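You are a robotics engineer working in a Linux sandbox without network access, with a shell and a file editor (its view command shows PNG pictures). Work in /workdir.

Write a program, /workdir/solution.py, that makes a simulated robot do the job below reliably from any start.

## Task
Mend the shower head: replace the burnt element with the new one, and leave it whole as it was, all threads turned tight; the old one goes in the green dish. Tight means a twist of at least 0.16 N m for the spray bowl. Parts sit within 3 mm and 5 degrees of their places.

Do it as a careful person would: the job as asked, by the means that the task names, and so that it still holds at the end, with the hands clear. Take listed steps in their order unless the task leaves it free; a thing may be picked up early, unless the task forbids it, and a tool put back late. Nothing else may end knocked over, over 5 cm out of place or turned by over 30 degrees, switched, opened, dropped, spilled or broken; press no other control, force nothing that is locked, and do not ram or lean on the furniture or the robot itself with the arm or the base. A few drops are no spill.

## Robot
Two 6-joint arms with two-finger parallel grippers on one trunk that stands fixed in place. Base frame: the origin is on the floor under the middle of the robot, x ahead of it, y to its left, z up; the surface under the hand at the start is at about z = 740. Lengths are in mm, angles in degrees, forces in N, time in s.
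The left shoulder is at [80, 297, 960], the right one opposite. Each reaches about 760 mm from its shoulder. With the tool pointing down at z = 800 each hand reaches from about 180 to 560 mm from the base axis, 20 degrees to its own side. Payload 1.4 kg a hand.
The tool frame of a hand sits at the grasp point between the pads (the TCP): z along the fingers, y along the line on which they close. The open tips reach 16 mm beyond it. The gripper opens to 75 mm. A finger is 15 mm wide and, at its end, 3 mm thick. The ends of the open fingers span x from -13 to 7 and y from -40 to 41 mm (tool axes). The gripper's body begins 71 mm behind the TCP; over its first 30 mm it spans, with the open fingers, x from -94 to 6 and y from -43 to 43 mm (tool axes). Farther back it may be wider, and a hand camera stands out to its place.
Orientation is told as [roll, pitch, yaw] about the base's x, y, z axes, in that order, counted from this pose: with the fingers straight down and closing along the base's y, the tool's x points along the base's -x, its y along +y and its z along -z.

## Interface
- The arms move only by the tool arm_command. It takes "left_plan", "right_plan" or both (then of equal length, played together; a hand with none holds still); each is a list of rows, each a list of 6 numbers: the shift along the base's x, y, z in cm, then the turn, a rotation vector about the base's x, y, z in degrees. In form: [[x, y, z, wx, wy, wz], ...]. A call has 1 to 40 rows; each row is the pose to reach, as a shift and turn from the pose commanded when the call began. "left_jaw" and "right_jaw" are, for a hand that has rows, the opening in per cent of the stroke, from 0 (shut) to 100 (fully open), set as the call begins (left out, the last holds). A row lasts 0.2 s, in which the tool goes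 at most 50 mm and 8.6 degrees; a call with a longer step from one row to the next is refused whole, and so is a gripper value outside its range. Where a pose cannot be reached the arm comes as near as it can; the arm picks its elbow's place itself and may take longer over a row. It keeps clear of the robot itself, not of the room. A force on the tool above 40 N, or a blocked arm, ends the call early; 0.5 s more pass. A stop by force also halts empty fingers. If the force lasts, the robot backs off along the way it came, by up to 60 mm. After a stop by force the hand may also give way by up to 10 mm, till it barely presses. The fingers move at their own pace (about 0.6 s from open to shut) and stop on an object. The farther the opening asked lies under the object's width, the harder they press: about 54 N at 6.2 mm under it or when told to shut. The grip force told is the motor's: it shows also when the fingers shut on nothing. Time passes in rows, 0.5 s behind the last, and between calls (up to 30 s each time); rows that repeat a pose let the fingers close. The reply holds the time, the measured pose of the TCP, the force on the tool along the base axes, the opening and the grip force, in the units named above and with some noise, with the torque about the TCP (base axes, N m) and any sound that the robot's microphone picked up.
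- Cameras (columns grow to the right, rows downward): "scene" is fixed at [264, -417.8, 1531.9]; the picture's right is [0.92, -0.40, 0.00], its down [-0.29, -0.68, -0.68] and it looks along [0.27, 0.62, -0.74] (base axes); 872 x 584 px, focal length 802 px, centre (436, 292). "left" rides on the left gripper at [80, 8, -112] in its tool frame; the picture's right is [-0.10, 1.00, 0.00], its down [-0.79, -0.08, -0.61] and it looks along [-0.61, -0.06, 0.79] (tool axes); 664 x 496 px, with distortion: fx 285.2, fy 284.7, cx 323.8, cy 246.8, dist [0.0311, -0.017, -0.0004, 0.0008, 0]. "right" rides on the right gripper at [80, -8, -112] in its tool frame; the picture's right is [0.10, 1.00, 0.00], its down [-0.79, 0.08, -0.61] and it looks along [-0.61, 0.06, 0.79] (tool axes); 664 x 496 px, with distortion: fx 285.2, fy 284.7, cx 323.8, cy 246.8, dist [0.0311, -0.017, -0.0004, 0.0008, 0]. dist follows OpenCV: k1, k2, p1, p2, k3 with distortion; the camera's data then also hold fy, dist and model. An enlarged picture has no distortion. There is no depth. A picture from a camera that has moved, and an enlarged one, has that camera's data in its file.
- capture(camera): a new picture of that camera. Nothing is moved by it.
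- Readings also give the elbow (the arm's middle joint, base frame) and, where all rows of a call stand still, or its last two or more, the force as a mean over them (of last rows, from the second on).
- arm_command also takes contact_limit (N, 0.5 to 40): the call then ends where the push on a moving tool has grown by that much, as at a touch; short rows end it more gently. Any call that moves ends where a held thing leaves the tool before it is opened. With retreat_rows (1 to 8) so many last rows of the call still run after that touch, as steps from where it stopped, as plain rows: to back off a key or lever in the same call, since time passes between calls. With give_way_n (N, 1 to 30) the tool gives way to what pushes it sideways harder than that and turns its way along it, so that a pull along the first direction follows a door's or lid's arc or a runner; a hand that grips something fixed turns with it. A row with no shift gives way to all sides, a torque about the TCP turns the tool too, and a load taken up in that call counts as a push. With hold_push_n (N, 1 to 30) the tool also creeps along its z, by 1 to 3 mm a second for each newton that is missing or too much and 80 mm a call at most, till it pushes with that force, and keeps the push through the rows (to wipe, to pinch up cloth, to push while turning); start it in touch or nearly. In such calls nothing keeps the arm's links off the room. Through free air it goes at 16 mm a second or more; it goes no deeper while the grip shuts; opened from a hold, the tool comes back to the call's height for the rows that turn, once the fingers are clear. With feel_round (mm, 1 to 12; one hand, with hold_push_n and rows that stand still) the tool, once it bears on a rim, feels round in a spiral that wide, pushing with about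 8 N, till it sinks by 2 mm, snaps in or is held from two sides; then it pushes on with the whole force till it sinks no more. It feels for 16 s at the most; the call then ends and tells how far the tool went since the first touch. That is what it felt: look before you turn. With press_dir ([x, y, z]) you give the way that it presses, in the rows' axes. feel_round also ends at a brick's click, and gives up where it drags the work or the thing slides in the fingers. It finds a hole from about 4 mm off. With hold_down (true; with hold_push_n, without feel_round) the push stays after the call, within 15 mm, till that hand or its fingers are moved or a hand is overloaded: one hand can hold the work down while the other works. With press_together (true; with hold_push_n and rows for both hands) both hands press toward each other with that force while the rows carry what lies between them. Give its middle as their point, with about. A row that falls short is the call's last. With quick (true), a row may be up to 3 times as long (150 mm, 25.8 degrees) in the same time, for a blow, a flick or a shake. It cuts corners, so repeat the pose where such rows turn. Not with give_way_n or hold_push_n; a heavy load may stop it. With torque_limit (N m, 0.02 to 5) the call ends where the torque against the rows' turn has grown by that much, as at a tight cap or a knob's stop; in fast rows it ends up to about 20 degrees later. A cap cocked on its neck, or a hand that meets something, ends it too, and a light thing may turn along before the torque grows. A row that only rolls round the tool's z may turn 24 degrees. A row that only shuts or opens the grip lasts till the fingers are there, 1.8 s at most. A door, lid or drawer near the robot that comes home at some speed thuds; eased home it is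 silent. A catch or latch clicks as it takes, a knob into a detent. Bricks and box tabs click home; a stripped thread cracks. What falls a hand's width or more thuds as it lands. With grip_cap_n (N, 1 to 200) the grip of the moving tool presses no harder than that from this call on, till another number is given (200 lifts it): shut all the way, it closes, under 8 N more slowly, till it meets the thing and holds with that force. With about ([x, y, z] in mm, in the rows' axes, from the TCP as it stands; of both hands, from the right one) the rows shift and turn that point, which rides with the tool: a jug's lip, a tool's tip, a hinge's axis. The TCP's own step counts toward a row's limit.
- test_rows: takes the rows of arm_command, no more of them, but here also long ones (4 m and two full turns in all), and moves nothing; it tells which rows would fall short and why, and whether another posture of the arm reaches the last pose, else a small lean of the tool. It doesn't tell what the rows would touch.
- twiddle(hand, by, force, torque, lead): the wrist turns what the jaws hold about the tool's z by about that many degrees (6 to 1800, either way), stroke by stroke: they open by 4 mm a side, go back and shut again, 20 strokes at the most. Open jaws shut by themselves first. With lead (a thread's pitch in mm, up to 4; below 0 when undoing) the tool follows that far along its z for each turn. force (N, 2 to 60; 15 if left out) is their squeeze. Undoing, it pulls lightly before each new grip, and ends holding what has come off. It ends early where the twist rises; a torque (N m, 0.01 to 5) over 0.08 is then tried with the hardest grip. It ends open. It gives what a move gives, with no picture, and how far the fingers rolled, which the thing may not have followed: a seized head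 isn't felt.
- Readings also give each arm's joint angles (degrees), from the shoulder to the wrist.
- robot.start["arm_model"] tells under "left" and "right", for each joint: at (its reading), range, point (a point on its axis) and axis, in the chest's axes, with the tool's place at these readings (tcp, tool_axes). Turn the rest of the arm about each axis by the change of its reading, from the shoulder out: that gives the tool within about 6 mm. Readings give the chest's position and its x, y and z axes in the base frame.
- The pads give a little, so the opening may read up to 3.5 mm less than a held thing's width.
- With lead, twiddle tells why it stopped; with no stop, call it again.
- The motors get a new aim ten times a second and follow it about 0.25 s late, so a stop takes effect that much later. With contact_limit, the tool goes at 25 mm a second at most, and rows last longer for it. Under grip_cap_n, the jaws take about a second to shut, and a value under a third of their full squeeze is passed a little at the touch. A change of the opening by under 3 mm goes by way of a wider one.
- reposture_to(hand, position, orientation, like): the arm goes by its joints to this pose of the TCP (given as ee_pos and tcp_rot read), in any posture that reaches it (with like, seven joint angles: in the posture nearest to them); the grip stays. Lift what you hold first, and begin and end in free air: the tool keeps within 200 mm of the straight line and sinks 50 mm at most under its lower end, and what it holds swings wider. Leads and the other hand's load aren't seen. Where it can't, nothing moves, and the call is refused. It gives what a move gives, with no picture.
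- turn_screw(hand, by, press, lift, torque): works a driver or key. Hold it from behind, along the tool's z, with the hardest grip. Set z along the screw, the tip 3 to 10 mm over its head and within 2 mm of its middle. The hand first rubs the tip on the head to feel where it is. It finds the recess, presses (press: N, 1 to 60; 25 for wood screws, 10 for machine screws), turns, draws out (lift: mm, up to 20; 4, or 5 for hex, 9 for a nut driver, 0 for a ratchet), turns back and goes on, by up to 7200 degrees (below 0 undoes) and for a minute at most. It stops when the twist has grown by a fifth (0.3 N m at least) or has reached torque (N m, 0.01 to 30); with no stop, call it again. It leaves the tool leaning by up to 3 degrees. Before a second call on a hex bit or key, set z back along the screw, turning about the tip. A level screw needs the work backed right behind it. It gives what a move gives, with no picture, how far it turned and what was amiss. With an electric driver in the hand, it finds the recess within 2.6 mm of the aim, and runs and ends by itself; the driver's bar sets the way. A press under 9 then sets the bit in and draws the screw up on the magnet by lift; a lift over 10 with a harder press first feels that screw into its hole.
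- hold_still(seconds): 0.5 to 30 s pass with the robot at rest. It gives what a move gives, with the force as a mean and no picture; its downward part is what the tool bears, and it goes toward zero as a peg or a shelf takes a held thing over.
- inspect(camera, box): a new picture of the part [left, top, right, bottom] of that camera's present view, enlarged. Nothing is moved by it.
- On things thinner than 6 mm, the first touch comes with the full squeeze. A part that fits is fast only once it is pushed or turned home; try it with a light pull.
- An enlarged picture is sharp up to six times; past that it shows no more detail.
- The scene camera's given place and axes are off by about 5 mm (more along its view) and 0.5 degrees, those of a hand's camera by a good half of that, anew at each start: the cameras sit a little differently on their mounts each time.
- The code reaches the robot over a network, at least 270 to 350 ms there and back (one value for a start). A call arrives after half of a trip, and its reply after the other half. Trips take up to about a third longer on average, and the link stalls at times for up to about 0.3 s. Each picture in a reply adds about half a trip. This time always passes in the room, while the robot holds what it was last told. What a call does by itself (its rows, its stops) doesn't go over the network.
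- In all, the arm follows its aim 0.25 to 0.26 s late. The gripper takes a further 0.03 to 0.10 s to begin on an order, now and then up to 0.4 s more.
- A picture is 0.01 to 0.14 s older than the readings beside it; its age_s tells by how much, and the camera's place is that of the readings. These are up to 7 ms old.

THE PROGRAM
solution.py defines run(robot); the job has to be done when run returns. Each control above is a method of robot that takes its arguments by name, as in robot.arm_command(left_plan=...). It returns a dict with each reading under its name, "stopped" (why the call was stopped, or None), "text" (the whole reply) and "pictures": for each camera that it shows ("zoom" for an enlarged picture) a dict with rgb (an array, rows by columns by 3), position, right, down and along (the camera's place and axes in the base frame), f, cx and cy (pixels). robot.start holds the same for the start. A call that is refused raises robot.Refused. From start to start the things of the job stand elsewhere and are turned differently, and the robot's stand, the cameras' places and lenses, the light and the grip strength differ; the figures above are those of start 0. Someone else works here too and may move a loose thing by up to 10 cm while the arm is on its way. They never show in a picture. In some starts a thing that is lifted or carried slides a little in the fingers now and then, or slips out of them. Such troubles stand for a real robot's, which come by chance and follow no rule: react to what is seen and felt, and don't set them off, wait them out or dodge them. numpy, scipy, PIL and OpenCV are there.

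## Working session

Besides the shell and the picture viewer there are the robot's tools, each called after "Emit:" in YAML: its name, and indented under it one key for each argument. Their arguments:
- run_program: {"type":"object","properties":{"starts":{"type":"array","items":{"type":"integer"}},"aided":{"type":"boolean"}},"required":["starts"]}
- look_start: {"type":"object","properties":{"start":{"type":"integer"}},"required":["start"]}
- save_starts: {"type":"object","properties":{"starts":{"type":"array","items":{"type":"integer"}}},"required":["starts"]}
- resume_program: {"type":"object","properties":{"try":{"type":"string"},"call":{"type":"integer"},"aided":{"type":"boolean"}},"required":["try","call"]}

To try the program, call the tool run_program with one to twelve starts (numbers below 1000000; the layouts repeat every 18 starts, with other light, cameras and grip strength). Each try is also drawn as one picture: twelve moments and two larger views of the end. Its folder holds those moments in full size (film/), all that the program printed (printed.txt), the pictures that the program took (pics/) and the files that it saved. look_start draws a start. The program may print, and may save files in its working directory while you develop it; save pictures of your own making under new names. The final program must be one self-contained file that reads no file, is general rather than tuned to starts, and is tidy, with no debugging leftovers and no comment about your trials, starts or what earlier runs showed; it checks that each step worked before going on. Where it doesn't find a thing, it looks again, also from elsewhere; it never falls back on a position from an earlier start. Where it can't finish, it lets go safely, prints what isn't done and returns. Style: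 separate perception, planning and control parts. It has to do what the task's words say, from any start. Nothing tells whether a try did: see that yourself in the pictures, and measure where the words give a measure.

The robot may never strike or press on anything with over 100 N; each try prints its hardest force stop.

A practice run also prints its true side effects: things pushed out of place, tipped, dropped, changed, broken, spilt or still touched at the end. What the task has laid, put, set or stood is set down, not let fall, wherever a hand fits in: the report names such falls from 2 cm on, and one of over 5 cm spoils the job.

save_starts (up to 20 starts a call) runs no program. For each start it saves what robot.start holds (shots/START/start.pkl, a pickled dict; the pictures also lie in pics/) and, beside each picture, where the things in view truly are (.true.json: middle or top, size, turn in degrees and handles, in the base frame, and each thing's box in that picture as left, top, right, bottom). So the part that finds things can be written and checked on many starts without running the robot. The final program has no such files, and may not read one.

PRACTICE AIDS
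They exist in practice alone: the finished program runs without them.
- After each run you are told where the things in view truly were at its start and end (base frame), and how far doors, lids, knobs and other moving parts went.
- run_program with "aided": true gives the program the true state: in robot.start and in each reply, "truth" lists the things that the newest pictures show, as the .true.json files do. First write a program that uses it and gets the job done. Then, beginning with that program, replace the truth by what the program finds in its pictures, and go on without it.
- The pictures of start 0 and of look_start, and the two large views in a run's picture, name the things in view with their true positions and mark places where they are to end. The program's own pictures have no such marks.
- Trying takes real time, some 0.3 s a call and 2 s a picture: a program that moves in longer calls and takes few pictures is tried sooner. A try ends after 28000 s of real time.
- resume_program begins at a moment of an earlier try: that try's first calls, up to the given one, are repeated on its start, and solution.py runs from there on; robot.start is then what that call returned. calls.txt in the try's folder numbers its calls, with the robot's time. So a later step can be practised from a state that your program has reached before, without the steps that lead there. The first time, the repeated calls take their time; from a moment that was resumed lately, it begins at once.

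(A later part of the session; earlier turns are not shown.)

```bash
cd /workdir && cat src/h_job.py
```

```text
# ======================================================================================
# The job
# ======================================================================================

STROKE = 120.0                                       # what the hand turns the bowl by at a time
FULL_THREAD = 360 * THREAD_LENGTH / THREAD_PITCH
SNUG = 0.5                                           # N m as read, the joints' friction included
PULL = 28.0                                          # what draws an element clear of the socket
TRIES = 8


class Job(Bench):
    """The steps of the repair. Each can be begun again from wherever it went wrong."""

    def __init__(self, robot):
        super().__init__(robot)
        self.watched = None              # the housing as the right camera sees it
        self.undone = 0.0                # how far the bowl is turned from tight
        self.bowl_spin = self.chamber_spin = None
        self.latched = True              # whether the socket's catch holds an element

    def prepare(self):
        self.find_shower_head()
        self.camera_on_dish()
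        self.hunt(self.new)
        for hand in self.hands:
            self.rest(hand)
            hand.calibrate()

    # ---- the right camera's view of the thread

    def watch(self):
        """Brings the right camera to where it sees the side of the housing, and finds it there."""
        hand, place = self.right, self.housing.place
        yaw = bearing(hand.side, place.p) + 20
        hand.travel(Pose(place.p + turn(Z * yaw) @ [-220, 0, 246], attitude(yaw, 36)), self.obstacles(), opening=0)
        top, height = (BOWL, self.thread_height()) if self.at_housing(self.bowl) else (CHAMBER, FLOOR)
        for reach in (100, 10):
            fit = locate(hand.look(place.at(Z * 45), 75 + reach), HOUSING_SIDE.topped(top, height), place, reach)
            place, = hand.level(fit.pose)
        if fit.share < 0.35:
            raise Trouble("the right camera can't make out the housing")
        self.watched = place

    def thread_height(self):
        return BOWL_SEAT + THREAD_PITCH * min(self.undone, FULL_THREAD) / 360

    def see_joint(self, height, reach=8.0):
        """The bowl's pose in the housing, where it is expected at a height, by the right camera."""
        view = self.right.look(self.watched.at(Z * (height + 60) / 2), (height + 60) / 2 + 25 + reach)
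        bowl = sharpened(view, locate(view, BOWL, Pose(self.watched.p + Z * height), reach))
        if bowl.share < 0.3:
            raise Trouble("the right camera can't make out the spray bowl")
        housing = locate(view, HOUSING_SIDE, self.watched, reach, [(BOWL, bowl.pose)], sway=(1.5, 0.3, 0.01))
        return housing.pose.inverse() @ bowl.pose

    def bowl_height(self, expected, reach=8.0):
        """How high the bowl sits on the housing. Both share an axis, which settles their distance."""
        seen = self.see_joint(expected, reach).p
        sight = self.watched.local((self.right.pose @ self.right.eye).p)
        return seen[2] - sight[2] * (seen[:2] @ sight[:2]) / (sight[:2] @ sight[:2])

    # ---- turning the bowl

    def stroke_yaws(self):
        """The yaws, from first to last in the undoing sense, over which the hand turns the bowl."""
        yaws = yaws_around("left", self.housing.place.p)
        knob = self.housing.place.at(Z * (BOWL_SEAT + self.bowl.hold + 10))
        margins = np.array([joint_margin("left", grasp_pose(knob, yaw, self.bowl.lean)) for yaw in yaws])
        count = int(STROKE / 5) + 1
        first = int(np.argmax([margins[k:k + count].min() for k in range(len(yaws) - count + 1)]))
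        return np.linspace(yaws[first], yaws[first] + STROKE, 5)

    def swing_to(self, yaw):
        """Lets go of the knob and swings the hand round it, lifted clear."""
        hand, lift = self.left, 10
        if hand.load:
            self.bowl.place, lift = hand.held.turned(swing(hand.held.axis, Z), hand.pose.at(PAD)), 26
            hand.open(self.bowl.opening)
        lifted = hand.pose.shifted(Z * lift)
        arc = [lifted.turned(turn(Z * a), lifted.at(PAD)) for a in np.linspace(0, yaw - hand.yaw, 20)]
        hand.hop(self.bowl.tool(Grasp(yaw), 18), [lifted], arc, pace=(8.0, BRISK[1]))
        self.sight(hand, self.bowl, 10)

    def rehearse(self, yaws):
        """Swings the open hand round the knob; returns the commands that keep it truly centred."""
        hand, way = self.left, []
        self.home_in(hand, self.bowl, Grasp(yaws[0]), 14, 3.0)
        aim = hand.pose
        for k, yaw in enumerate(yaws):
            if k:
                arc = [aim.turned(turn(Z * a), aim.at(PAD)) for a in np.linspace(0, yaw - yaws[k - 1], 7)]
                hand.follow(arc, origin=aim)
                aim = arc[-1]
                self.sight(hand, self.bowl, 10)
            wanted = self.bowl.tool(Grasp(yaw), 14)
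            way.append(Pose(aim.p + wanted.p - hand.pose.p, wanted.R @ hand.pose.R.T @ aim.R))
        return way

    def grip_knob(self, yaw):
        self.swing_to(yaw)
        self.home_in(self.left, self.bowl, Grasp(yaw), within=2.0)
        self.take(self.left, self.bowl)

    def strokes(self, sense):
        """Turns the bowl stroke by stroke (sense 1 undoes); tells after each whether it met resistance."""
        hand, yaws = self.left, self.stroke_yaws()[::sense]
        if hand.load or abs(hand.yaw - yaws[0]) > 10:
            self.swing_to(yaws[0])
        way = self.rehearse(yaws)
        for _ in range(int(2 * FULL_THREAD / STROKE)):
            self.grip_knob(yaws[0])
            before, limit = hand.yaw, 0.25 if sense < 0 else 0.45 if self.undone > STROKE / 2 else 2.0
            stop = hand.turn_along(way, sense * THREAD_PITCH * STROKE / 360, torque_limit=limit)
            self.undone += hand.yaw - before
            yield stop is not None

    def comes_off(self):
        """Lifts the held bowl a little; if the housing comes along, sets it down again."""
        self.left.shift(Z * 20)
        if self.bowl_height(BOWL_SEAT + THREAD_LENGTH + 10, 14) > BOWL_SEAT + THREAD_LENGTH + 4:
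            self.undone = FULL_THREAD
            return True
        self.left.shift(-Z * 20)
        return False

    def unscrew(self):
        hand, bowl = self.left, self.bowl
        self.watch()
        if self.undone >= FULL_THREAD:
            self.fetch(hand, bowl)
            if self.comes_off():
                return
        else:
            self.reach_for(hand, bowl, Grasp(self.stroke_yaws()[0]))
        if self.bowl_spin is None:
            self.bowl_spin = bowl.place.yaw + FULL_THREAD
            self.adopt(Pose(bowl.place.p - Z * BOWL_SEAT, self.housing.place.R))
        for resisted in self.strokes(1):
            if self.undone > FULL_THREAD - resisted * STROKE and self.comes_off():
                return
        raise Trouble("the spray bowl doesn't come off")

    # ---- taking apart

    def park(self, part, lift):
        """Stands a part aside, lifted clear of what is in the housing, unless it already stands aside."""
        hand = self.left
        if (hand.load is part or self.find(part).place.tilt > 8
                or self.from_housing(part.middle) < part.shape.radius + 130):
            self.fetch(hand, part)
            if self.from_housing(hand.held.p) < 45:
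                hand.shift(Z * lift)
            self.put_aside(hand, hand)

    def on_thread(self):
        """Whether the bowl stands straight on the housing, with no hand on it."""
        return self.left.load is None and self.at_housing(self.find(self.bowl)) and self.bowl.place.tilt < 8

    def remove_bowl(self):
        if self.on_thread():
            self.unscrew()
        self.park(self.bowl, 42)
        self.rest(self.right)

    def remove_chamber(self):
        if self.chamber_spin is None:
            self.chamber_spin = self.chamber.place.yaw
        self.park(self.chamber, 66)

    def see_in_housing(self, hand, part, reach=5.0):
        """Looks at a part and at the housing under it; returns the part's pose in the housing."""
        if hand.load is part:
            if not self.check_grip(hand):
                raise Trouble(f"the {part.name} can't be made out in the fingers")
            part.place = hand.held
        else:
            self.sight(hand, part)
        if part is self.bowl:
            seen = self.see_joint(self.housing.place.local(part.place.p)[2], reach + 5)
            axes = self.housing.place.R
            part.place, = hand.level(part.place, true_axis=axes @ seen.axis)
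            self.housing.place = Pose(part.place.p - axes @ seen.p, axes)
            return seen
        view = hand.look(self.housing.place.at(Z * SOCKET_TOP), 50 + reach)
        others = [(part.shape, part.place)]
        if part is self.chamber:
            others.append((ELEMENT, self.housing.place.shifted(Z * ELEMENT_SEAT)))
        fit = locate(view, HOUSING, self.housing.place, reach, others)
        if fit.share < 0.4:
            raise Trouble("the housing can't be made out")
        self.housing.place, part.place = hand.level(fit.pose, part.place)
        return self.housing.place.inverse() @ part.place

    def brace_yaw(self, hand):
        return bearing(hand.side, self.housing.place.p) + (12 if hand is self.right else -12)

    def brace(self, hand):
        """Holds the housing down with the shut fingers laid on its rim."""
        yaw, housing = self.brace_yaw(hand), copy.copy(self.housing)
        axes = attitude(yaw, 50, 90 if hand is self.right else -90)

        def over_rim(lift):
            tip = housing.place.at(Z * (RIM + lift)) - 38 * turn(Z * yaw) @ X
            return Pose(tip - axes @ Z * FINGERTIP, axes)
        hand.travel(over_rim(60), self.obstacles(), opening=0)
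        for lift, reach in ((22, 55), (6, 8)):
            self.sight(hand, housing, reach)
            hand.hop(over_rim(lift), pace=STEADY)
        hand.press(10, 3.0, hold_down=True)

    def catch_holds(self):
        """Whether the socket holds an element: its catch snaps as it takes and pops as it lets go."""
        for sound in re.findall("snap|pop", self.rig.listen()):
            self.latched = sound == "snap"
        return self.latched

    def housing_follows(self, hand):
        """Looks whether the housing has come up with the lifted element; if so, sets it down again."""
        self.housing.place = Pose(hand.held.p - Z * (ELEMENT_SEAT + PULL / 2), self.housing.place.R)
        seen = self.see_in_housing(hand, hand.load, PULL).p
        self.latched = seen[2] < SOCKET_TOP + 2 and np.hypot(*seen[:2]) < 8
        if self.latched:
            hand.shift(-Z * PULL)
            self.housing.place = Pose(hand.held.p - Z * ELEMENT_SEAT, self.housing.place.R)
        return self.latched

    def pulling_hands(self):
        """The hand that pulls the burnt element, the one that braces, and what keeps them apart."""
        plans = []
        for hand, helper, sense in ((self.left, self.right, -1), (self.right, self.left, 1)):
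            def apart(tool, hand=hand, helper=helper, sense=sense):
                return sense * (tool_yaw(hand.side, tool) - self.brace_yaw(helper)) - 74
            grasp, merit = self.best_grasp(hand, self.burnt, apart)
            grip = self.burnt.tool(grasp).inverse() @ self.burnt.place
            plans.append((min(merit, self.into_dish(hand, grip)[0] - 2), hand, helper, apart))
        return max(plans, key=lambda plan: plan[0])[1:]

    def pull_burnt(self):
        hand, helper, apart = self.pulling_hands()
        self.rest(hand)
        self.brace(helper)
        self.fetch(hand, self.burnt, apart)
        hand.shift(Z * PULL)
        if self.catch_holds() and self.housing_follows(hand):
            raise Trouble("the burnt element doesn't come out")
        hand.shift(Z * 10)
        helper.back_off()
        self.rest(helper)

    def into_dish(self, hand, grip):
        """The merit and the tool pose of the best way to set the burnt element into the dish.

        It can't stand on its pins, so it goes in slanting, with room to lie down across the
        middle; where the dish juts out over the board's edge, it goes on the board's side.
        """
        at = self.housing.place.local(self.dish.p)[:2]
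        inward = np.clip(np.clip(at, BOARD_SPAN[0] + 30, BOARD_SPAN[1] - 30) - at, -12, 12)
        middle = self.dish.p + self.housing.place.R @ [*inward, 0]
        body, obstacles, plans = Body(self.burnt.opening), self.obstacles(self.burnt, self.dish), []
        for yaw, lean, roll in itertools.product((-20, 0, 20), range(12, 55, 6), (-40, -20, 0, 20, 40)):
            tool = Pose(R=attitude(bearing(hand.side, middle) + yaw, lean, roll))
            place = tool @ grip
            foot = middle - 0.8 * min(place.tilt, 28) * unit(flat(place.axis))
            tool = tool.shifted(foot - place.p + Z * (place.p[2] - load_pegs(ELEMENT, place)[:, 2].min()))
            merit = ease(hand.side, [tool.shifted(Z * lift) for lift in (0, 45)], body, obstacles)
            neat = (min(place.tilt, 30) / 8 - max(np.linalg.norm(foot - self.dish.p) - 26, 0)
                    - (abs(yaw) + abs(roll)) / 40)
            plans.append((merit > 0, merit + neat, merit, tool))
        return max(plans, key=lambda plan: plan[:2])[2:]

    def get_over_dish(self, hand):
        """Finds the dish with the hand's own camera."""
        for _ in range(4):
            aimed = self.dish
            self.hover(hand, aimed.p, 250)
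            if not self.see_dish(hand):
                self.see_dish(self.scene)
            elif np.linalg.norm(self.dish.p - aimed.p) < 45:
                return
        raise Trouble("the green dish isn't to be seen")

    def lay_in_dish(self, hand):
        self.get_over_dish(hand)
        self.check_grip(hand)
        merit, tool = self.into_dish(hand, hand.grip)
        if merit < 0:
            self.put_aside(hand, self.left if hand is self.right else self.right)
            raise Trouble("the dish is out of this hand's reach")
        hand.travel(tool.shifted(Z * 24), self.obstacles())
        hand.press(2, 3.6)
        self.burnt.place = hand.held
        self.let_go(hand, self.burnt, 50)

    def burnt_in_dish(self):
        """Looks into the dish; if the burnt element isn't there, looks where else it is."""
        if dish_filled(self.camera_on_dish().look(self.dish.p, 90), self.dish):
            self.burnt.place, self.burnt.missing = Pose(self.dish.p), False
            return True
        self.hunt(self.burnt)
        return np.abs(self.dish.local(self.burnt.middle)[:2]).max() < 45

    def discard_burnt(self):
        burnt = self.burnt
        if self.catch_holds():
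            self.pull_burnt()
        elif burnt in self.unheld():
            if self.burnt_in_dish():
                return
            grip = grasp_pose(Z * burnt.hold, 0, burnt.lean).inverse()
            hand = self.left if self.into_dish(self.left, grip)[0] > 3 else self.right
            self.come_to(hand, burnt, any_way=True)
            self.take(hand, burnt)
        self.lay_in_dish(self.left if self.left.load else self.right)
        if not self.burnt_in_dish():
            raise Trouble("the burnt element isn't in the dish")

    # ---- putting together

    def carry_over(self, hand, top, yaw):
        """Carries the held part, upright, to over the housing, whose contents end at `top`."""
        place = hand.standing_on(self.housing.place.at(Z * (top + HEADROOM)), yaw)
        hand.travel(hand.holding(place), self.obstacles())

    def line_up(self, hand, height, within, spin=None, reach=5.0):
        """Brings the held part over the housing's middle by sight, upright and with a given spin."""
        for attempt in range(8):
            seen = self.see_in_housing(hand, hand.load, 5.0 if attempt else reach)
            twist = 0.0 if spin is None else wrap(spin - seen.yaw)
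            slack = 1 + 0.15 * attempt
            foot = self.housing.place.at(Z * height)
            if abs(twist) > 1.2 * slack or seen.tilt > 2.0 * slack:
                hand.hop(hand.holding(hand.standing_on(foot, hand.yaw + twist)))
            elif np.hypot(*seen.p[:2]) > within * slack or abs(seen.p[2] - height) > 2.5 * slack:
                hand.hop(hand.pose.shifted(foot - hand.held.p))
            else:
                return

    def plugging(self, hand, grip):
        """The merit and the spin of the easier way to plug in the element, held with a grip."""
        obstacles, body = self.obstacles(self.new), Body(self.new.opening)
        return max((ease(hand.side, [self.housing.place @ Pose(Z * h, turn(Z * spin)) @ grip.inverse()
                                     for h in (ELEMENT_SEAT, 65)], body, obstacles), spin) for spin in (0, 180))

    def see_pins(self, hand):
        """Notes how the new element's pins are turned; tells whether they could be seen."""
        new = self.new
        pins = fit_pins(hand.look(new.place.at(Z * PIN_LENGTH), 25), hand.held if hand.load else new.place)
        if pins.share > 0.4:
            new.place, hand.grip = pins.pose, hand.pose.inverse() @ pins.pose
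        return pins.share > 0.4

    def take_new(self, hand):
        """Takes the new element so that the wrist can turn its pins to the socket's holes."""
        new = self.new
        self.come_to(hand, new)

        def pluggable(tool):
            return self.plugging(hand, tool.inverse() @ new.place)[0]
        if self.see_pins(hand) and pluggable(hand.pose) < 7:
            grasp, merit = self.best_grasp(hand, new, pluggable)
            if merit > pluggable(hand.pose) + 1:
                hand.shift(Z * 22)
                self.home_in(hand, new, grasp, 22, 3.0)
                self.home_in(hand, new, grasp)
        self.take(hand, new)

    def clicks_in(self, hand, twist):
        """Lowers the new element's pins onto the holes, and presses it home if they go in."""
        self.line_up(hand, SOCKET_TOP + 3, 0.7, self.plugging(hand, hand.grip)[1] + twist)
        hand.shift(hand.downward(0.1) * (self.housing.place.local(hand.held.p)[2] - SOCKET_TOP + 3.5))
        hand.press(4, 1.8, slant=0.2)
        if self.catch_holds():
            return True
        if self.see_in_housing(hand, self.new).p[2] > SOCKET_TOP - 3.2:
            hand.shift(Z * 10)
            return False
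        hand.press(7, 2.0, slant=0.2)
        if self.catch_holds():
            return True
        hand.shift(Z * PULL)
        return self.housing_follows(hand)

    def take_afresh(self, hand):
        self.put_aside(hand, hand)
        raise Trouble("the new element sits badly in the fingers")

    def insert_new(self):
        hand, new = self.left, self.new
        if self.catch_holds():
            return
        if hand.load is None:
            self.take_new(hand)
        elif not self.check_grip(hand) or angle_between(hand.grip.axis, -Z) > LOW_LEAN + 9:
            self.take_afresh(hand)
        self.stand_up(hand)
        spin = self.plugging(hand, hand.grip)[1]
        self.carry_over(hand, RIM, hand.yaw + wrap(self.housing.place.yaw + spin - hand.held.yaw))
        self.line_up(hand, 60, 4.0, reach=30)
        if not self.see_pins(hand):
            self.take_afresh(hand)
        self.housing.place = fit_holes(hand.look(self.housing.place.at(Z * SOCKET_TOP), 28), self.housing.place)
        if not any(self.clicks_in(hand, twist) for twist in (-0.5, -3.5, 2.5, -6.5, 5.5)):
            raise Trouble("the new element doesn't click in")
        new.place, new.missing = hand.held, False
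        self.let_go(hand, new)
        if not (self.seated(hand, new, ELEMENT_SEAT) and self.catch_holds()):
            raise Trouble("the new element doesn't sit right")

    def seated(self, hand, part, height):
        seen = self.see_in_housing(hand, part, 8)
        return np.linalg.norm(seen.p - Z * height) < 3 and seen.tilt < 4

    def check_catch(self):
        if not self.catch_holds():
            self.new.missing = True
            raise Trouble("the new element has come out of its socket")

    def refit_chamber(self):
        hand, chamber = self.left, self.chamber
        if not self.catch_holds():
            self.park(chamber, 66)
            self.insert_new()
        self.fetch(hand, chamber)
        ahead = bearing(hand.side, self.housing.place.p)
        yaw = hand.yaw + wrap(self.chamber_spin - hand.held.yaw)
        self.carry_over(hand, ELEMENT_SEAT + ELEMENT.height, yaw if abs(yaw - ahead) < 60 else ahead)
        self.check_catch()
        self.line_up(hand, 92, 3.0, reach=25)
        self.line_up(hand, SOCKET_TOP + 4, 0.9)
        hand.press(3, 2.0)
        self.check_catch()
        if self.see_in_housing(hand, chamber).p[2] > FLOOR + 2.5:
            hand.shift(Z * 60)
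            raise Trouble("the chamber doesn't go down over the socket")
        self.let_go(hand, chamber)
        if not self.seated(hand, chamber, FLOOR):
            raise Trouble("the chamber doesn't sit right")

    def seat_bowl(self):
        """Sets the bowl on the thread, turned as it was when it came off, and starts it with a light push."""
        hand, bowl = self.left, self.bowl
        end, _, middle, *_ = self.stroke_yaws()
        self.watch()
        wanted = middle - wrap(self.bowl_spin - bowl.place.yaw)
        self.fetch(hand, bowl, lambda tool: 12 - min(abs(wrap(tool_yaw(hand.side, tool) - wanted)), 30) / 8)
        yaw = middle + wrap(hand.yaw + self.bowl_spin - hand.held.yaw - middle, NOZZLE_PERIOD)
        self.carry_over(hand, FLOOR + CHAMBER.height, yaw)
        self.line_up(hand, 98, 8.0, reach=20)
        hand.hop(hand.holding(hand.standing_on(self.housing.place.at(Z * 58), yaw)))
        self.line_up(hand, 51, 1.0)
        hand.press(3, 2.0)
        if self.see_in_housing(hand, bowl).p[2] > self.thread_height() + 2.5:
            hand.shift(Z * 20)
            raise Trouble("the spray bowl doesn't go down onto the thread")
        before, axis = hand.yaw, hand.held.p
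        hand.follow([hand.pose.turned(turn(Z * a), axis) for a in np.linspace(0, end - before, 15)], **hand.pushing(3))
        self.undone += hand.yaw - before
        if np.linalg.norm(self.see_joint(self.thread_height()).p - Z * self.thread_height()) > 2 and self.comes_off():
            raise Trouble("the thread hasn't taken")

    def snug(self):
        """Twists the bowl on in small steps till it is well tight."""
        hand, yaws = self.left, self.stroke_yaws()
        if hand.yaw < yaws[1]:
            self.grip_knob(yaws[2])
        for _ in range(9):
            before = hand.yaw
            hand.follow([hand.pose.turned(turn(-Z * 2.5), hand.pose.at(PAD))], pace=GENTLE)
            self.undone += hand.yaw - before
            if hand.reading("torque")[2] > SNUG:
                return True
        return False

    def refit_bowl(self):
        hand, bowl = self.left, self.bowl
        if self.on_thread() and self.undone < FULL_THREAD - STROKE:
            self.watch()
            self.reach_for(hand, bowl, Grasp(self.stroke_yaws()[-1]))
        else:
            if hand.load or self.at_housing(bowl) or bowl.place.tilt > 8:
                self.undone = FULL_THREAD
                self.remove_bowl()
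            self.seat_bowl()
        for resisted in self.strokes(-1):
            if resisted or self.undone < FULL_THREAD / 2:
                height = self.bowl_height(self.thread_height())
                if height > max(self.thread_height() + 3, BOWL_SEAT + THREAD_LENGTH - 1.5):
                    self.undone = FULL_THREAD
                    raise Trouble("the thread hasn't taken")
                if resisted and height < BOWL_SEAT + 1.5 and self.snug():
                    break
        else:
            raise Trouble("the spray bowl doesn't get tight")
        bowl.place = hand.held
        self.let_go(hand, bowl, 45)

    # ---- running the steps

    def free_hands(self):
        """After a mishap: lets go of what the housing holds fast and takes the empty hands away."""
        for hand in self.hands:
            part = hand.load
            if part is None:
                if hand.pose.p[2] < BOARD_TOP + 140:
                    hand.back_off()
            elif self.from_housing(hand.held.p) < 45 and self.housing.place.local(hand.held.p)[2] < RIM + 3:
                if part is self.bowl or (part.shape is ELEMENT and self.catch_holds()):
                    part.place = hand.held
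                    self.let_go(hand, part)
        for hand in self.hands[::-1]:
            self.rest(hand)

    def attempt(self, step):
        for number in range(TRIES):
            try:
                if number:
                    self.free_hands()
                step()
                return True
            except Trouble as trouble:
                print(f"Trouble: {trouble}")
        return False

    def withdraw(self):
        """Puts down whatever is still held and takes both hands away."""
        for hand in self.hands:
            if hand.load:
                self.put_aside(hand, hand)
            self.rest(hand)

    def work(self):
        steps = [(self.prepare, "finding the parts"),
                 (self.remove_bowl, "taking off the spray bowl"),
                 (self.remove_chamber, "taking out the chamber"),
                 (self.discard_burnt, "putting the burnt element in the dish"),
                 (self.insert_new, "plugging in the new element"),
                 (self.refit_chamber, "putting back the chamber"),
                 (self.refit_bowl, "screwing the spray bowl on tight")]
        left_over = [words for _, words in itertools.dropwhile(lambda step: self.attempt(step[0]), steps)]
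        if left_over:
            self.attempt(self.free_hands)
        if not self.attempt(self.withdraw):
            left_over.append("taking the hands away")
        print(f"Not done: {', '.join(left_over)}." if left_over else "The shower head is mended.")


def run(robot):
    Job(robot).work()
```

```bash
cd /workdir && cat src/a_geometry.py src/b_models.py src/b_parts.py src/c_view.py
```

```text
"""Mends the shower head: opens it, swaps the burnt element for the new one and closes it again.

The left hand does the work, guided by its own camera, while the right camera watches the thread.
For pulling the burnt element, one hand holds the housing down.
Parts: geometry, models, perception, planning, control, the job. Units are mm, degrees and N.
"""
import copy
import itertools
import re
from collections import namedtuple

import cv2
import numpy as np
from scipy.spatial import cKDTree
from scipy.spatial.transform import Rotation

# ======================================================================================
# Geometry
# ======================================================================================

X, Y, Z = np.eye(3)
FINGERS_DOWN = np.diag([-1.0, 1.0, -1.0])


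def unit(v):
    v = np.asarray(v, float)
    return v / np.maximum(np.linalg.norm(v, axis=-1, keepdims=True), 1e-12)


def turn(vector):
    """Rotation matrix of a rotation vector given in degrees."""
    return Rotation.from_rotvec(np.radians(vector)).as_matrix()


def turn_vector(matrix):
    return np.degrees(Rotation.from_matrix(matrix).as_rotvec())


def swing(a, b):
    """The smallest rotation that takes direction a to direction b."""
    return Rotation.align_vectors([unit(b)], [unit(a)])[0].as_matrix()


def angle_between(a, b):
    return float(np.degrees(np.arccos(np.clip(unit(a) @ unit(b), -1, 1))))


def heading(v):
    return float(np.degrees(np.arctan2(v[1], v[0])))


def wrap(angle, period=360.0):
    return (angle + period / 2) % period - period / 2


def flat(v):
    return np.asarray(v, float) * [1, 1, 0]


def attitude(yaw, lean=0.0, roll=0.0):
    """Tool axes: fingers lean from straight down towards the heading `yaw`, then roll."""
    return turn(Z * yaw) @ turn(-Y * lean) @ FINGERS_DOWN @ turn(Z * roll)


class Pose:
    """A rigid placement: axes R (columns) and origin p."""

    def __init__(self, p=(0, 0, 0), R=None):
        self.p = np.array(p, float)
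        self.R = np.eye(3) if R is None else np.array(R, float)

    def __matmul__(self, other):
        return Pose(self.at(other.p), self.R @ other.R)

    def inverse(self):
        return Pose(-self.p @ self.R, self.R.T)

    def at(self, points):
        return np.asarray(points, float) @ self.R.T + self.p

    def local(self, points):
        return (np.asarray(points, float) - self.p) @ self.R

    def shifted(self, d):
        return Pose(self.p + d, self.R)

    def turned(self, rotation, about=None):
        about = self.p if about is None else np.asarray(about, float)
        return Pose(about + rotation @ (self.p - about), rotation @ self.R)

    @property
    def axis(self):
        return self.R[:, 2]

    @property
    def yaw(self):
        return heading(self.R[:, 0])

    @property
    def tilt(self):
        return angle_between(self.axis, Z)

    @property
    def lying(self):
        return 50 < self.tilt < 130

    @property
    def upturned(self):
        return self.tilt >= 130

    @property
    def upward(self):
        """The axis, reversed if the part stands on its head."""
        return -self.axis if self.upturned else self.axis


# ======================================================================================
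# Models: the shapes of the parts and of the hand
# ======================================================================================

ANY, INWARD, OUTWARD, ABOVE, BELOW = (0, 0), (-1, 0), (1, 0), (0, 1), (0, -1)


def ring(r, h, lighter=ANY):
    """A circular edge; `lighter` is the side on which it looks lighter."""
    return r, h, lighter


def wall(r0, h0, r1, h1, lighter=ANY):
    """A round wall, of which the two sides of the outline show."""
    return r0, h0, r1, h1, lighter


class Shape:
    """A round part, in its own frame: origin at the middle of its foot, z along its axis.

    profile: its cut as (radius, height) corners, which hides what lies behind it.
    lines: straight edges, as (one end, other end, direction of the lighter side).
    taper: the slope of the wall on which it can lie.
    """

    def __init__(self, profile=(), rings=(), walls=(), lines=(), taper=0.0):
        self.profile = np.array(profile, float).reshape(-1, 2)
        self.rings, self.walls, self.taper = list(rings), list(walls), taper
        self.lines = np.array(lines, float).reshape(-1, 3, 3)
        self.radius, self.height = self.profile.max(0) if len(self.profile) else (0.0, 0.0)

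    def topped(self, other, height):
        """This part with another one on it."""
        return Shape([*self.profile, *(other.profile + [0, height])],
                     self.rings + [ring(r, h + height, lighter) for r, h, lighter in other.rings],
                     self.walls + [wall(r0, h0 + height, r1, h1 + height, lighter)
                                   for r0, h0, r1, h1, lighter in other.walls])

    def middle_height(self, axis):
        """How high the part's middle is when it rests with its axis in a direction."""
        depths = np.vstack([self.profile, (0, 0)]) @ [np.hypot(*axis[:2]), -axis[2]]
        return depths.max() + self.height / 2 * axis[2]

    def edges(self, eye, step):
        """Point, tangent and lighter side along all edges, as seen from `eye` (part's frame)."""
        found = []
        for r, h, (out, up) in self.rings:
            a = np.linspace(0, 2 * np.pi, max(20, int(2 * np.pi * r / step)), endpoint=False)
            radial = np.stack([np.cos(a), np.sin(a), 0 * a], 1)
            found.append((r * radial + h * Z, np.cross(Z, radial), out * radial + up * Z))
        lines = list(self.lines)
        for r0, h0, r1, h1, (out, _) in self.walls:
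            cosine = (r0 + (r1 - r0) * (eye[2] - h0) / (h1 - h0)) / max(np.hypot(*eye[:2]), 1e-6)
            if abs(cosine) < 0.98:
                for side in (-1, 1):
                    a = np.arctan2(eye[1], eye[0]) + side * np.arccos(cosine)
                    radial = np.array([np.cos(a), np.sin(a), 0])
                    lines.append((r0 * radial + h0 * Z, r1 * radial + h1 * Z, out * radial))
        for a, b, lighter in lines:
            n = max(3, int(np.linalg.norm(b - a) / step))
            points = a + np.outer((np.arange(n) + 0.5) / n, b - a)
            found.append((points, np.tile(unit(b - a), (n, 1)), np.tile(lighter, (n, 1))))
        return [np.concatenate(column) for column in zip(*found)]

    def hides(self, eye, points, grow=0.0):
        """Which points this part hides from `eye` (both in the part's frame)."""
        ray = points - eye
        end = 1 - 2.0 / np.linalg.norm(ray, axis=1)
        hidden = np.zeros(len(points), bool)
        profile = self.profile + [grow - 0.15, 0]
        with np.errstate(divide="ignore", invalid="ignore"):
            for (r0, h0), (r1, h1) in zip(profile[:-1], profile[1:]):
                if h0 == h1:
                    t = (h0 - eye[2]) / ray[:, 2]
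                    r = np.linalg.norm(eye[:2] + t[:, None] * ray[:, :2], axis=1)
                    hidden |= (t > 0) & (t < end) & (r >= min(r0, r1) - grow) & (r <= max(r0, r1))
                    continue
                slope = (r1 - r0) / (h1 - h0)
                r_eye, r_ray = r0 + slope * (eye[2] - h0), slope * ray[:, 2]
                a = ray[:, 0] ** 2 + ray[:, 1] ** 2 - r_ray ** 2
                b = ray[:, :2] @ eye[:2] - r_eye * r_ray
                root = np.sqrt(b * b - a * (eye[:2] @ eye[:2] - r_eye ** 2))
                for t in ((-b - root) / a, (-b + root) / a):
                    h = eye[2] + t * ray[:, 2]
                    hidden |= (t > 0) & (t < end) & (h >= min(h0, h1) - grow) & (h <= max(h0, h1) + grow)
        return hidden


BOARD_TOP = 752.0
WORK_AREA = np.array([[230.0, -480.0], [730.0, 680.0]])
BOARD_SPAN = np.array([[-110.0, -360.0], [230.0, 360.0]])   # from the housing; x along its handle

CRADLE = [(30, 51, 14), (30, -51, 14), (-59, 0, 14), (92, 0, 32)]   # its blocks: x, y and radius

RIM, FLOOR, SOCKET_TOP = 45.0, 30.0, 39.0                   # heights in the housing
PIN_OFFSET, PIN_LENGTH, HOLE_RADIUS = 9.0, 8.0, 2.9
ELEMENT_SEAT = SOCKET_TOP - PIN_LENGTH
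THREAD_PITCH, THREAD_LENGTH = 3.0, 7.5
FINGERTIP = 16.0                                            # beyond the tool's origin
FACE, BOWL_SEAT = 55.2, 36.0                                # the bowl's face; its foot when tight
BOWL_WALL = 2.6

HOUSING = Shape(
    [(0, 0), (52, 0), (52, RIM), (46.8, RIM), (46.8, FLOOR), (23.4, FLOOR), (23.4, SOCKET_TOP), (0, SOCKET_TOP)],
    rings=[ring(52, RIM, INWARD), ring(46.8, RIM, OUTWARD), ring(52, 30.2, ABOVE), ring(53.1, 26.8, (1, -1)),
           ring(23.4, SOCKET_TOP), ring(23.4, FLOOR, OUTWARD)],
    walls=[wall(52, 30.2, 52, RIM, INWARD), wall(23.4, FLOOR, 23.4, SOCKET_TOP, OUTWARD)])
HOUSING_SIDE = Shape(HOUSING.profile, HOUSING.rings + [ring(52, 0, ABOVE)],
                     HOUSING.walls + [wall(52, 2, 52, 26, INWARD)])

CHAMBER = Shape([(0, 0), (27, 0), (27, 56), (0, 56)],
                rings=[ring(27, 0), ring(24.5, 0, OUTWARD), ring(27, 56), ring(7, 56, OUTWARD)],
                walls=[wall(27, 0, 27, 56)])

ELEMENT = Shape([(0, 8), (16, 8), (16, 13), (14, 13), (14, 38), (16, 38), (16, 49), (0, 49)],
                rings=[ring(16, 8), ring(16, 13), ring(16, 38), ring(15.9, 49)],
                walls=[wall(16, 8, 16, 13), wall(14, 15, 14, 37), wall(16, 38, 16, 48.5)])

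BOWL = Shape([(0, 0), (56, 0), (56, 13), (47.2, 51), (47.2, FACE), (16.2, FACE), (16.2, 72), (0, 72)],
             rings=[ring(56, 0), ring(47.2, FACE), ring(44, FACE, OUTWARD), ring(16.2, FACE, OUTWARD), ring(16.3, 72)],
             walls=[wall(56, 0, 56, 13, INWARD), wall(56, 13, 47, 51, INWARD), wall(16.4, FACE, 16.4, 72, OUTWARD)],
             taper=0.24)
NOZZLES = np.array([turn(Z * 360 * k / n) @ [r, 0, FACE]
                    for r, n in ((23, 24), (29, 30), (35, 36), (40, 42)) for k in range(n)])
NOZZLE_PERIOD = 60.0


def finger_outline(width):
    """The edges of both fingers against what lies behind them, in the tool frame."""
    lines = []
    for side in (-1, 1):
        def at(x, thickness, z):
            return x, side * (width / 2 + thickness), z
        lines += [(at(6, 0.4, 14.9), at(6, 1.8, 14.9), Z),
                  (at(6, 3.4, 13), at(6, 6.8, -6), side * Y),
                  (at(6, 8.8, -14), at(6, 18.85, -38), side * Y),
                  (at(-11.8, 0.2, 8), at(-38.3, 1.8, -22), -side * Y)]
    return Shape(lines=lines)


def hand_hulls(width):
    """Convex hulls (tool frame) of what the hand's own camera sees of the hand."""
    tip = [(7, -1, 16), (7, 3.5, 16), (-7, -1, 17), (7, 8.5, -10), (-29, -1, -10), (7, -1, -10)]
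    root = [(7, 8.5, -10), (-29, -1, -10), (7, -1, -10), (7, 27, -50), (7, 27, -70), (7, -1, -70), (-80, -1, -52)]
    hulls = [(np.array(part) + [0, width / 2, 0]) * [1, side, 1] for part in (tip, root) for side in (-1, 1)]
    return hulls + [np.array(list(itertools.product((-94, 7), (-60, 60), (-60, -100))), float)]


# ======================================================================================
# Perception
# ======================================================================================

MAP_BORDER = 300


def camera_of(picture):
    u, _, vt = np.linalg.svd(np.stack([picture["right"], picture["down"], picture["along"]], 1))
    return Pose(picture["position"], u @ vt)


class View:
    """One picture without distortion, with its camera. `hulls` are bodies that block the sight."""

    def __init__(self, picture, hulls=(), camera=None):
        rgb = np.ascontiguousarray(picture["rgb"])
        self.f = float(picture["f"])
        self.centre = np.array([picture["cx"], picture["cy"]], float) - 0.5
        if picture.get("dist") is not None:
            lens = np.array([[self.f, 0, self.centre[0]], [0, picture["fy"], self.centre[1]], [0, 0, 1]])
            plain = lens.copy()
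            plain[1, 1] = self.f
            rgb = cv2.undistort(rgb, lens, np.asarray(picture["dist"], float), None, plain)
        self.camera = camera or camera_of(picture)
        self.rgb = rgb
        self.size = np.array(rgb.shape[1::-1])
        self.tone = np.log(cv2.GaussianBlur(rgb.astype(np.float32), (0, 0), 0.9) + 25)
        self.maps = {}
        self.blocked = np.zeros(rgb.shape[:2], np.uint8)
        for hull in hulls:
            outline = cv2.convexHull(np.clip(self.project(hull), -2e4, 2e4).astype(np.int32))
            cv2.fillConvexPoly(self.blocked, outline, 1)

    def project(self, points):
        q = self.camera.local(points)
        return self.centre + self.f * q[..., :2] / np.maximum(q[..., 2:], 1.0)

    def rays(self, pixels):
        q = (np.asarray(pixels, float) - self.centre) / self.f
        return unit(np.concatenate([q, np.ones_like(q[..., :1])], -1) @ self.camera.R.T)

    def on_plane(self, pixels, point, normal=Z):
        """Where the rays of these pixels meet a plane."""
        rays = self.rays(pixels)
        return self.camera.p + rays * (((point - self.camera.p) @ normal) / (rays @ normal))[..., None]

    def scale(self, point):
        """Pixels per mm at a point."""
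        return self.f / max(self.camera.local(point)[2], 1.0)

    def shows(self, pixels, border=2):
        inside = np.all((pixels >= border) & (pixels < self.size - 1 - border), axis=-1)
        at = np.clip(np.round(pixels), 0, self.size - 1).astype(int)
        return inside & (self.blocked[at[..., 1], at[..., 0]] == 0)

    @staticmethod
    def sample(image, pixels):
        grid = np.asarray(pixels, np.float32).reshape(len(pixels), -1, 2)
        values = cv2.remap(image, grid, None, cv2.INTER_LINEAR, borderMode=cv2.BORDER_REPLICATE)
        return values.reshape(np.shape(pixels)[:-1] + image.shape[2:])


class Fit:
    """A pose found in a picture, and the share of the model's edges that were met there."""

    def __init__(self, pose, share=0.0, count=0):
        self.pose, self.share, self.count = pose, share, count


def better(*fits):
    return max(fits, key=lambda fit: fit.share)


def visible_edges(view, shape, pose, others=(), clip=True):
    """The part's edge points that should show (in its frame) with their pixels and normals.

    Where the lighter side is known (`signed`), the normal points to it.
    """
    eye = pose.local(view.camera.p)
    points, tangents, lighter = shape.edges(eye, max(6.0 / view.scale(pose.p), 0.5))
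    world = pose.at(points)
    keep = ~shape.hides(eye, points)
    for other, place in others:
        keep &= ~other.hides(place.local(view.camera.p), place.local(world), grow=1.0)
    pixels = view.project(world)
    normals = unit(view.project(pose.at(points + 0.1 * tangents)) - pixels)[:, ::-1] * [1, -1]
    side = np.sum((view.project(pose.at(points + 0.1 * lighter)) - pixels) * normals, 1)
    normals[side < 0] *= -1
    if clip:
        keep &= view.shows(pixels)
    return points[keep], pixels[keep], normals[keep], np.any(lighter != 0, 1)[keep]


def nearest_edges(view, pixels, normals, signed, reach):
    """For each point: the offset (px) along its normal to the likeliest edge, and its contrast."""
    steps = np.arange(-int(reach) - 3, int(reach) + 4)
    across = normals[:, ::-1] * [1, -1]
    grid = (pixels[:, None, None] + steps[None, :, None, None] * normals[:, None, None]
            + np.array([-2, 0, 2])[None, None, :, None] * across[:, None, None])
    line = view.sample(view.tone, grid).mean(2)
    change = line[:, 2:] - line[:, :-2]
    rise = np.linalg.norm(change, axis=2)
    before, here, after = rise[:, :-2], rise[:, 1:-1], rise[:, 2:]
    offsets = steps[2:-2]
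    merit = np.sqrt(np.minimum(here, 0.5)) * np.exp(-(offsets / (reach + 1.0)) ** 2)
    merit *= (here >= before) & (here > after) & (~signed[:, None] | (change[:, 1:-1].sum(2) > 0))
    rows, best = np.arange(len(pixels)), merit.argmax(1)
    a, b, c = before[rows, best], here[rows, best], after[rows, best]
    between = np.clip(0.5 * (a - c) / np.minimum(a - 2 * b + c, -1e-6), -0.5, 0.5)
    return offsets[best] + between, b * (merit[rows, best] > 0)


def solve_pose(view, pose, points, targets, normals, trust, spread, prior, sway):
    """Moves the pose so that its points meet their target pixels, along the given normals.

    sway: how far the position (mm), the tilt and the spin (degrees) may lie from `prior`.
    Returns the pose and what each point misses by (px).
    """
    stiffness = 1.0 / np.array([sway[0]] * 3 + [sway[1], sway[1], sway[2]]) ** 2
    middle = Z * points[:, 2].mean()
    for _ in range(3):
        world = pose.at(points)
        miss = np.sum((targets - view.project(world)) * normals, 1)
        q = view.camera.local(world)
        pull = np.column_stack([normals, -np.sum(normals * q[:, :2], 1) / q[:, 2]]) * (view.f / q[:, 2:])
        pull = pull @ view.camera.R.T @ pose.R
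        slope = np.hstack([pull, np.radians(np.cross(points - middle, pull))])
        weight = trust / (1 + (miss / spread) ** 2) ** 2 / 4.0
        drift = np.r_[pose.local(prior.at(middle)) - middle, turn_vector(pose.R.T @ prior.R)]
        step = np.linalg.solve(slope.T @ (slope * weight[:, None]) + np.diag(stiffness),
                               slope.T @ (weight * miss) + stiffness * drift)
        pose = pose.turned(turn(pose.R @ step[3:]), pose.at(middle)).shifted(pose.R @ step[:3])
    return pose, np.sum((targets - view.project(pose.at(points))) * normals, 1)


def refine(view, shape, pose, others=(), reach=3.0, prior=None, sway=(20.0, 5.0, 0.01)):
    """Moves the pose, which may be `reach` mm off, till the model's edges lie on the picture's."""
    prior = prior or pose
    scale = view.scale(pose.at(Z * shape.height / 2))
    fit = Fit(pose)
    for span in np.geomspace(max(reach * scale, 3.0), 2.5, 6):
        points, pixels, normals, signed = visible_edges(view, shape, pose, others)
        if len(points) < 12:
            return Fit(pose)
        offsets, contrast = nearest_edges(view, pixels, normals, signed, span)
        trust = np.clip((contrast - 0.025) / 0.1, 0, 1)
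        pose, miss = solve_pose(view, pose, points, pixels + offsets[:, None] * normals, normals,
                                trust, 0.3 * span, prior, sway)
        met = trust * (np.abs(miss) < max(1.0, 0.3 * scale))
        fit = Fit(pose, float(met.mean()), float(met.sum()))
    return fit


def edge_maps(view, shrink):
    """How strongly an edge shows at or next to each pixel, for 16 directions of its lighter side."""
    tone = cv2.resize(view.tone, None, fx=1 / shrink, fy=1 / shrink, interpolation=cv2.INTER_AREA)
    gx, gy = (cv2.Sobel(tone, cv2.CV_32F, *order) / 4 for order in ((1, 0), (0, 1)))
    xx, xy, yy = (gx * gx).sum(2), (gx * gy).sum(2), (gy * gy).sum(2)
    strength = np.clip((np.sqrt(xx + yy) - 0.03) / 0.2, 0, 1)
    strength *= 1 - cv2.resize(view.blocked, tone.shape[1::-1], interpolation=cv2.INTER_NEAREST)
    direction = 0.5 * np.arctan2(2 * xy, xx - yy)
    gx, gy = gx.sum(2), gy.sum(2)
    maps = []
    for a in np.arange(16) * np.pi / 8:
        match = strength * np.cos(direction - a) ** 8 * (gx * np.cos(a) + gy * np.sin(a) > 0)
        match = cv2.GaussianBlur(cv2.dilate(match.astype(np.float32), np.ones((3, 3))), (0, 0), 0.8)
        maps.append(match - 0.5 * cv2.blur(match, (15, 15)))
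    return maps + [np.maximum(maps[k], maps[k - 8]) for k in range(16)]


def search(view, shape, guesses, reach, others=(), keep=4, detail=45):
    """Slides the outline of each guessed pose over the picture; returns the best scores and poses.

    detail: the part's radius in pixels, at most, when the picture is shrunk for this.
    """
    centre = guesses[0].at(Z * shape.height / 2)
    shrink = max(1.0, round(2 * view.scale(centre) * max(shape.radius, 20) / detail) / 2)
    n = int(np.clip(reach * view.scale(centre) / shrink, 2, MAP_BORDER / 2))
    if shrink not in view.maps:
        view.maps[shrink] = [np.pad(m, MAP_BORDER) for m in edge_maps(view, shrink)]
    found = []
    for guess in guesses:
        _, pixels, normals, signed = visible_edges(view, shape, guess, others, clip=False)
        cells = np.round((pixels + 0.5) / shrink - 0.5).astype(int) + MAP_BORDER - n
        bins = np.round(np.arctan2(normals[:, 1], normals[:, 0]) * 8 / np.pi).astype(int) % 16 + 16 * ~signed
        score = np.zeros((2 * n + 1, 2 * n + 1), np.float32)
        for (x, y), k in zip(cells, bins):
            window = view.maps[shrink][k][max(y, 0):y + 2 * n + 1, max(x, 0):x + 2 * n + 1]
            if min(x, y) >= 0 and window.shape == score.shape:
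                score += window
        score /= max(len(cells), 20)
        middle = guess.at(Z * shape.height / 2)
        for _ in range(2):
            y, x = np.unravel_index(score.argmax(), score.shape)
            ray = view.rays(view.project(middle) + shrink * np.array([x - n, y - n]))
            found.append((float(score[y, x]), guess.turned(swing(middle - view.camera.p, ray), view.camera.p)))
            score[max(y - 4, 0):y + 5, max(x - 4, 0):x + 5] = -1
    return sorted(found, key=lambda item: -item[0])[:keep]


def locate(view, shape, guess, reach, others=(), sway=(20.0, 5.0, 0.01)):
    """Finds a part that lies within `reach` mm of the guess."""
    sight = unit(guess.at(Z * shape.height / 2) - view.camera.p)
    depths = np.linspace(-1, 1, 5) * min(reach, 15.0)
    starts = search(view, shape, [guess.shifted(sight * d) for d in depths], reach, others)
    fits = [refine(view, shape, start, others, 3.0, guess, sway) for _, start in starts]
    best = max(fits, key=lambda fit: fit.count)
    return refine(view, shape, best.pose, others, 1.5, guess, sway)
```

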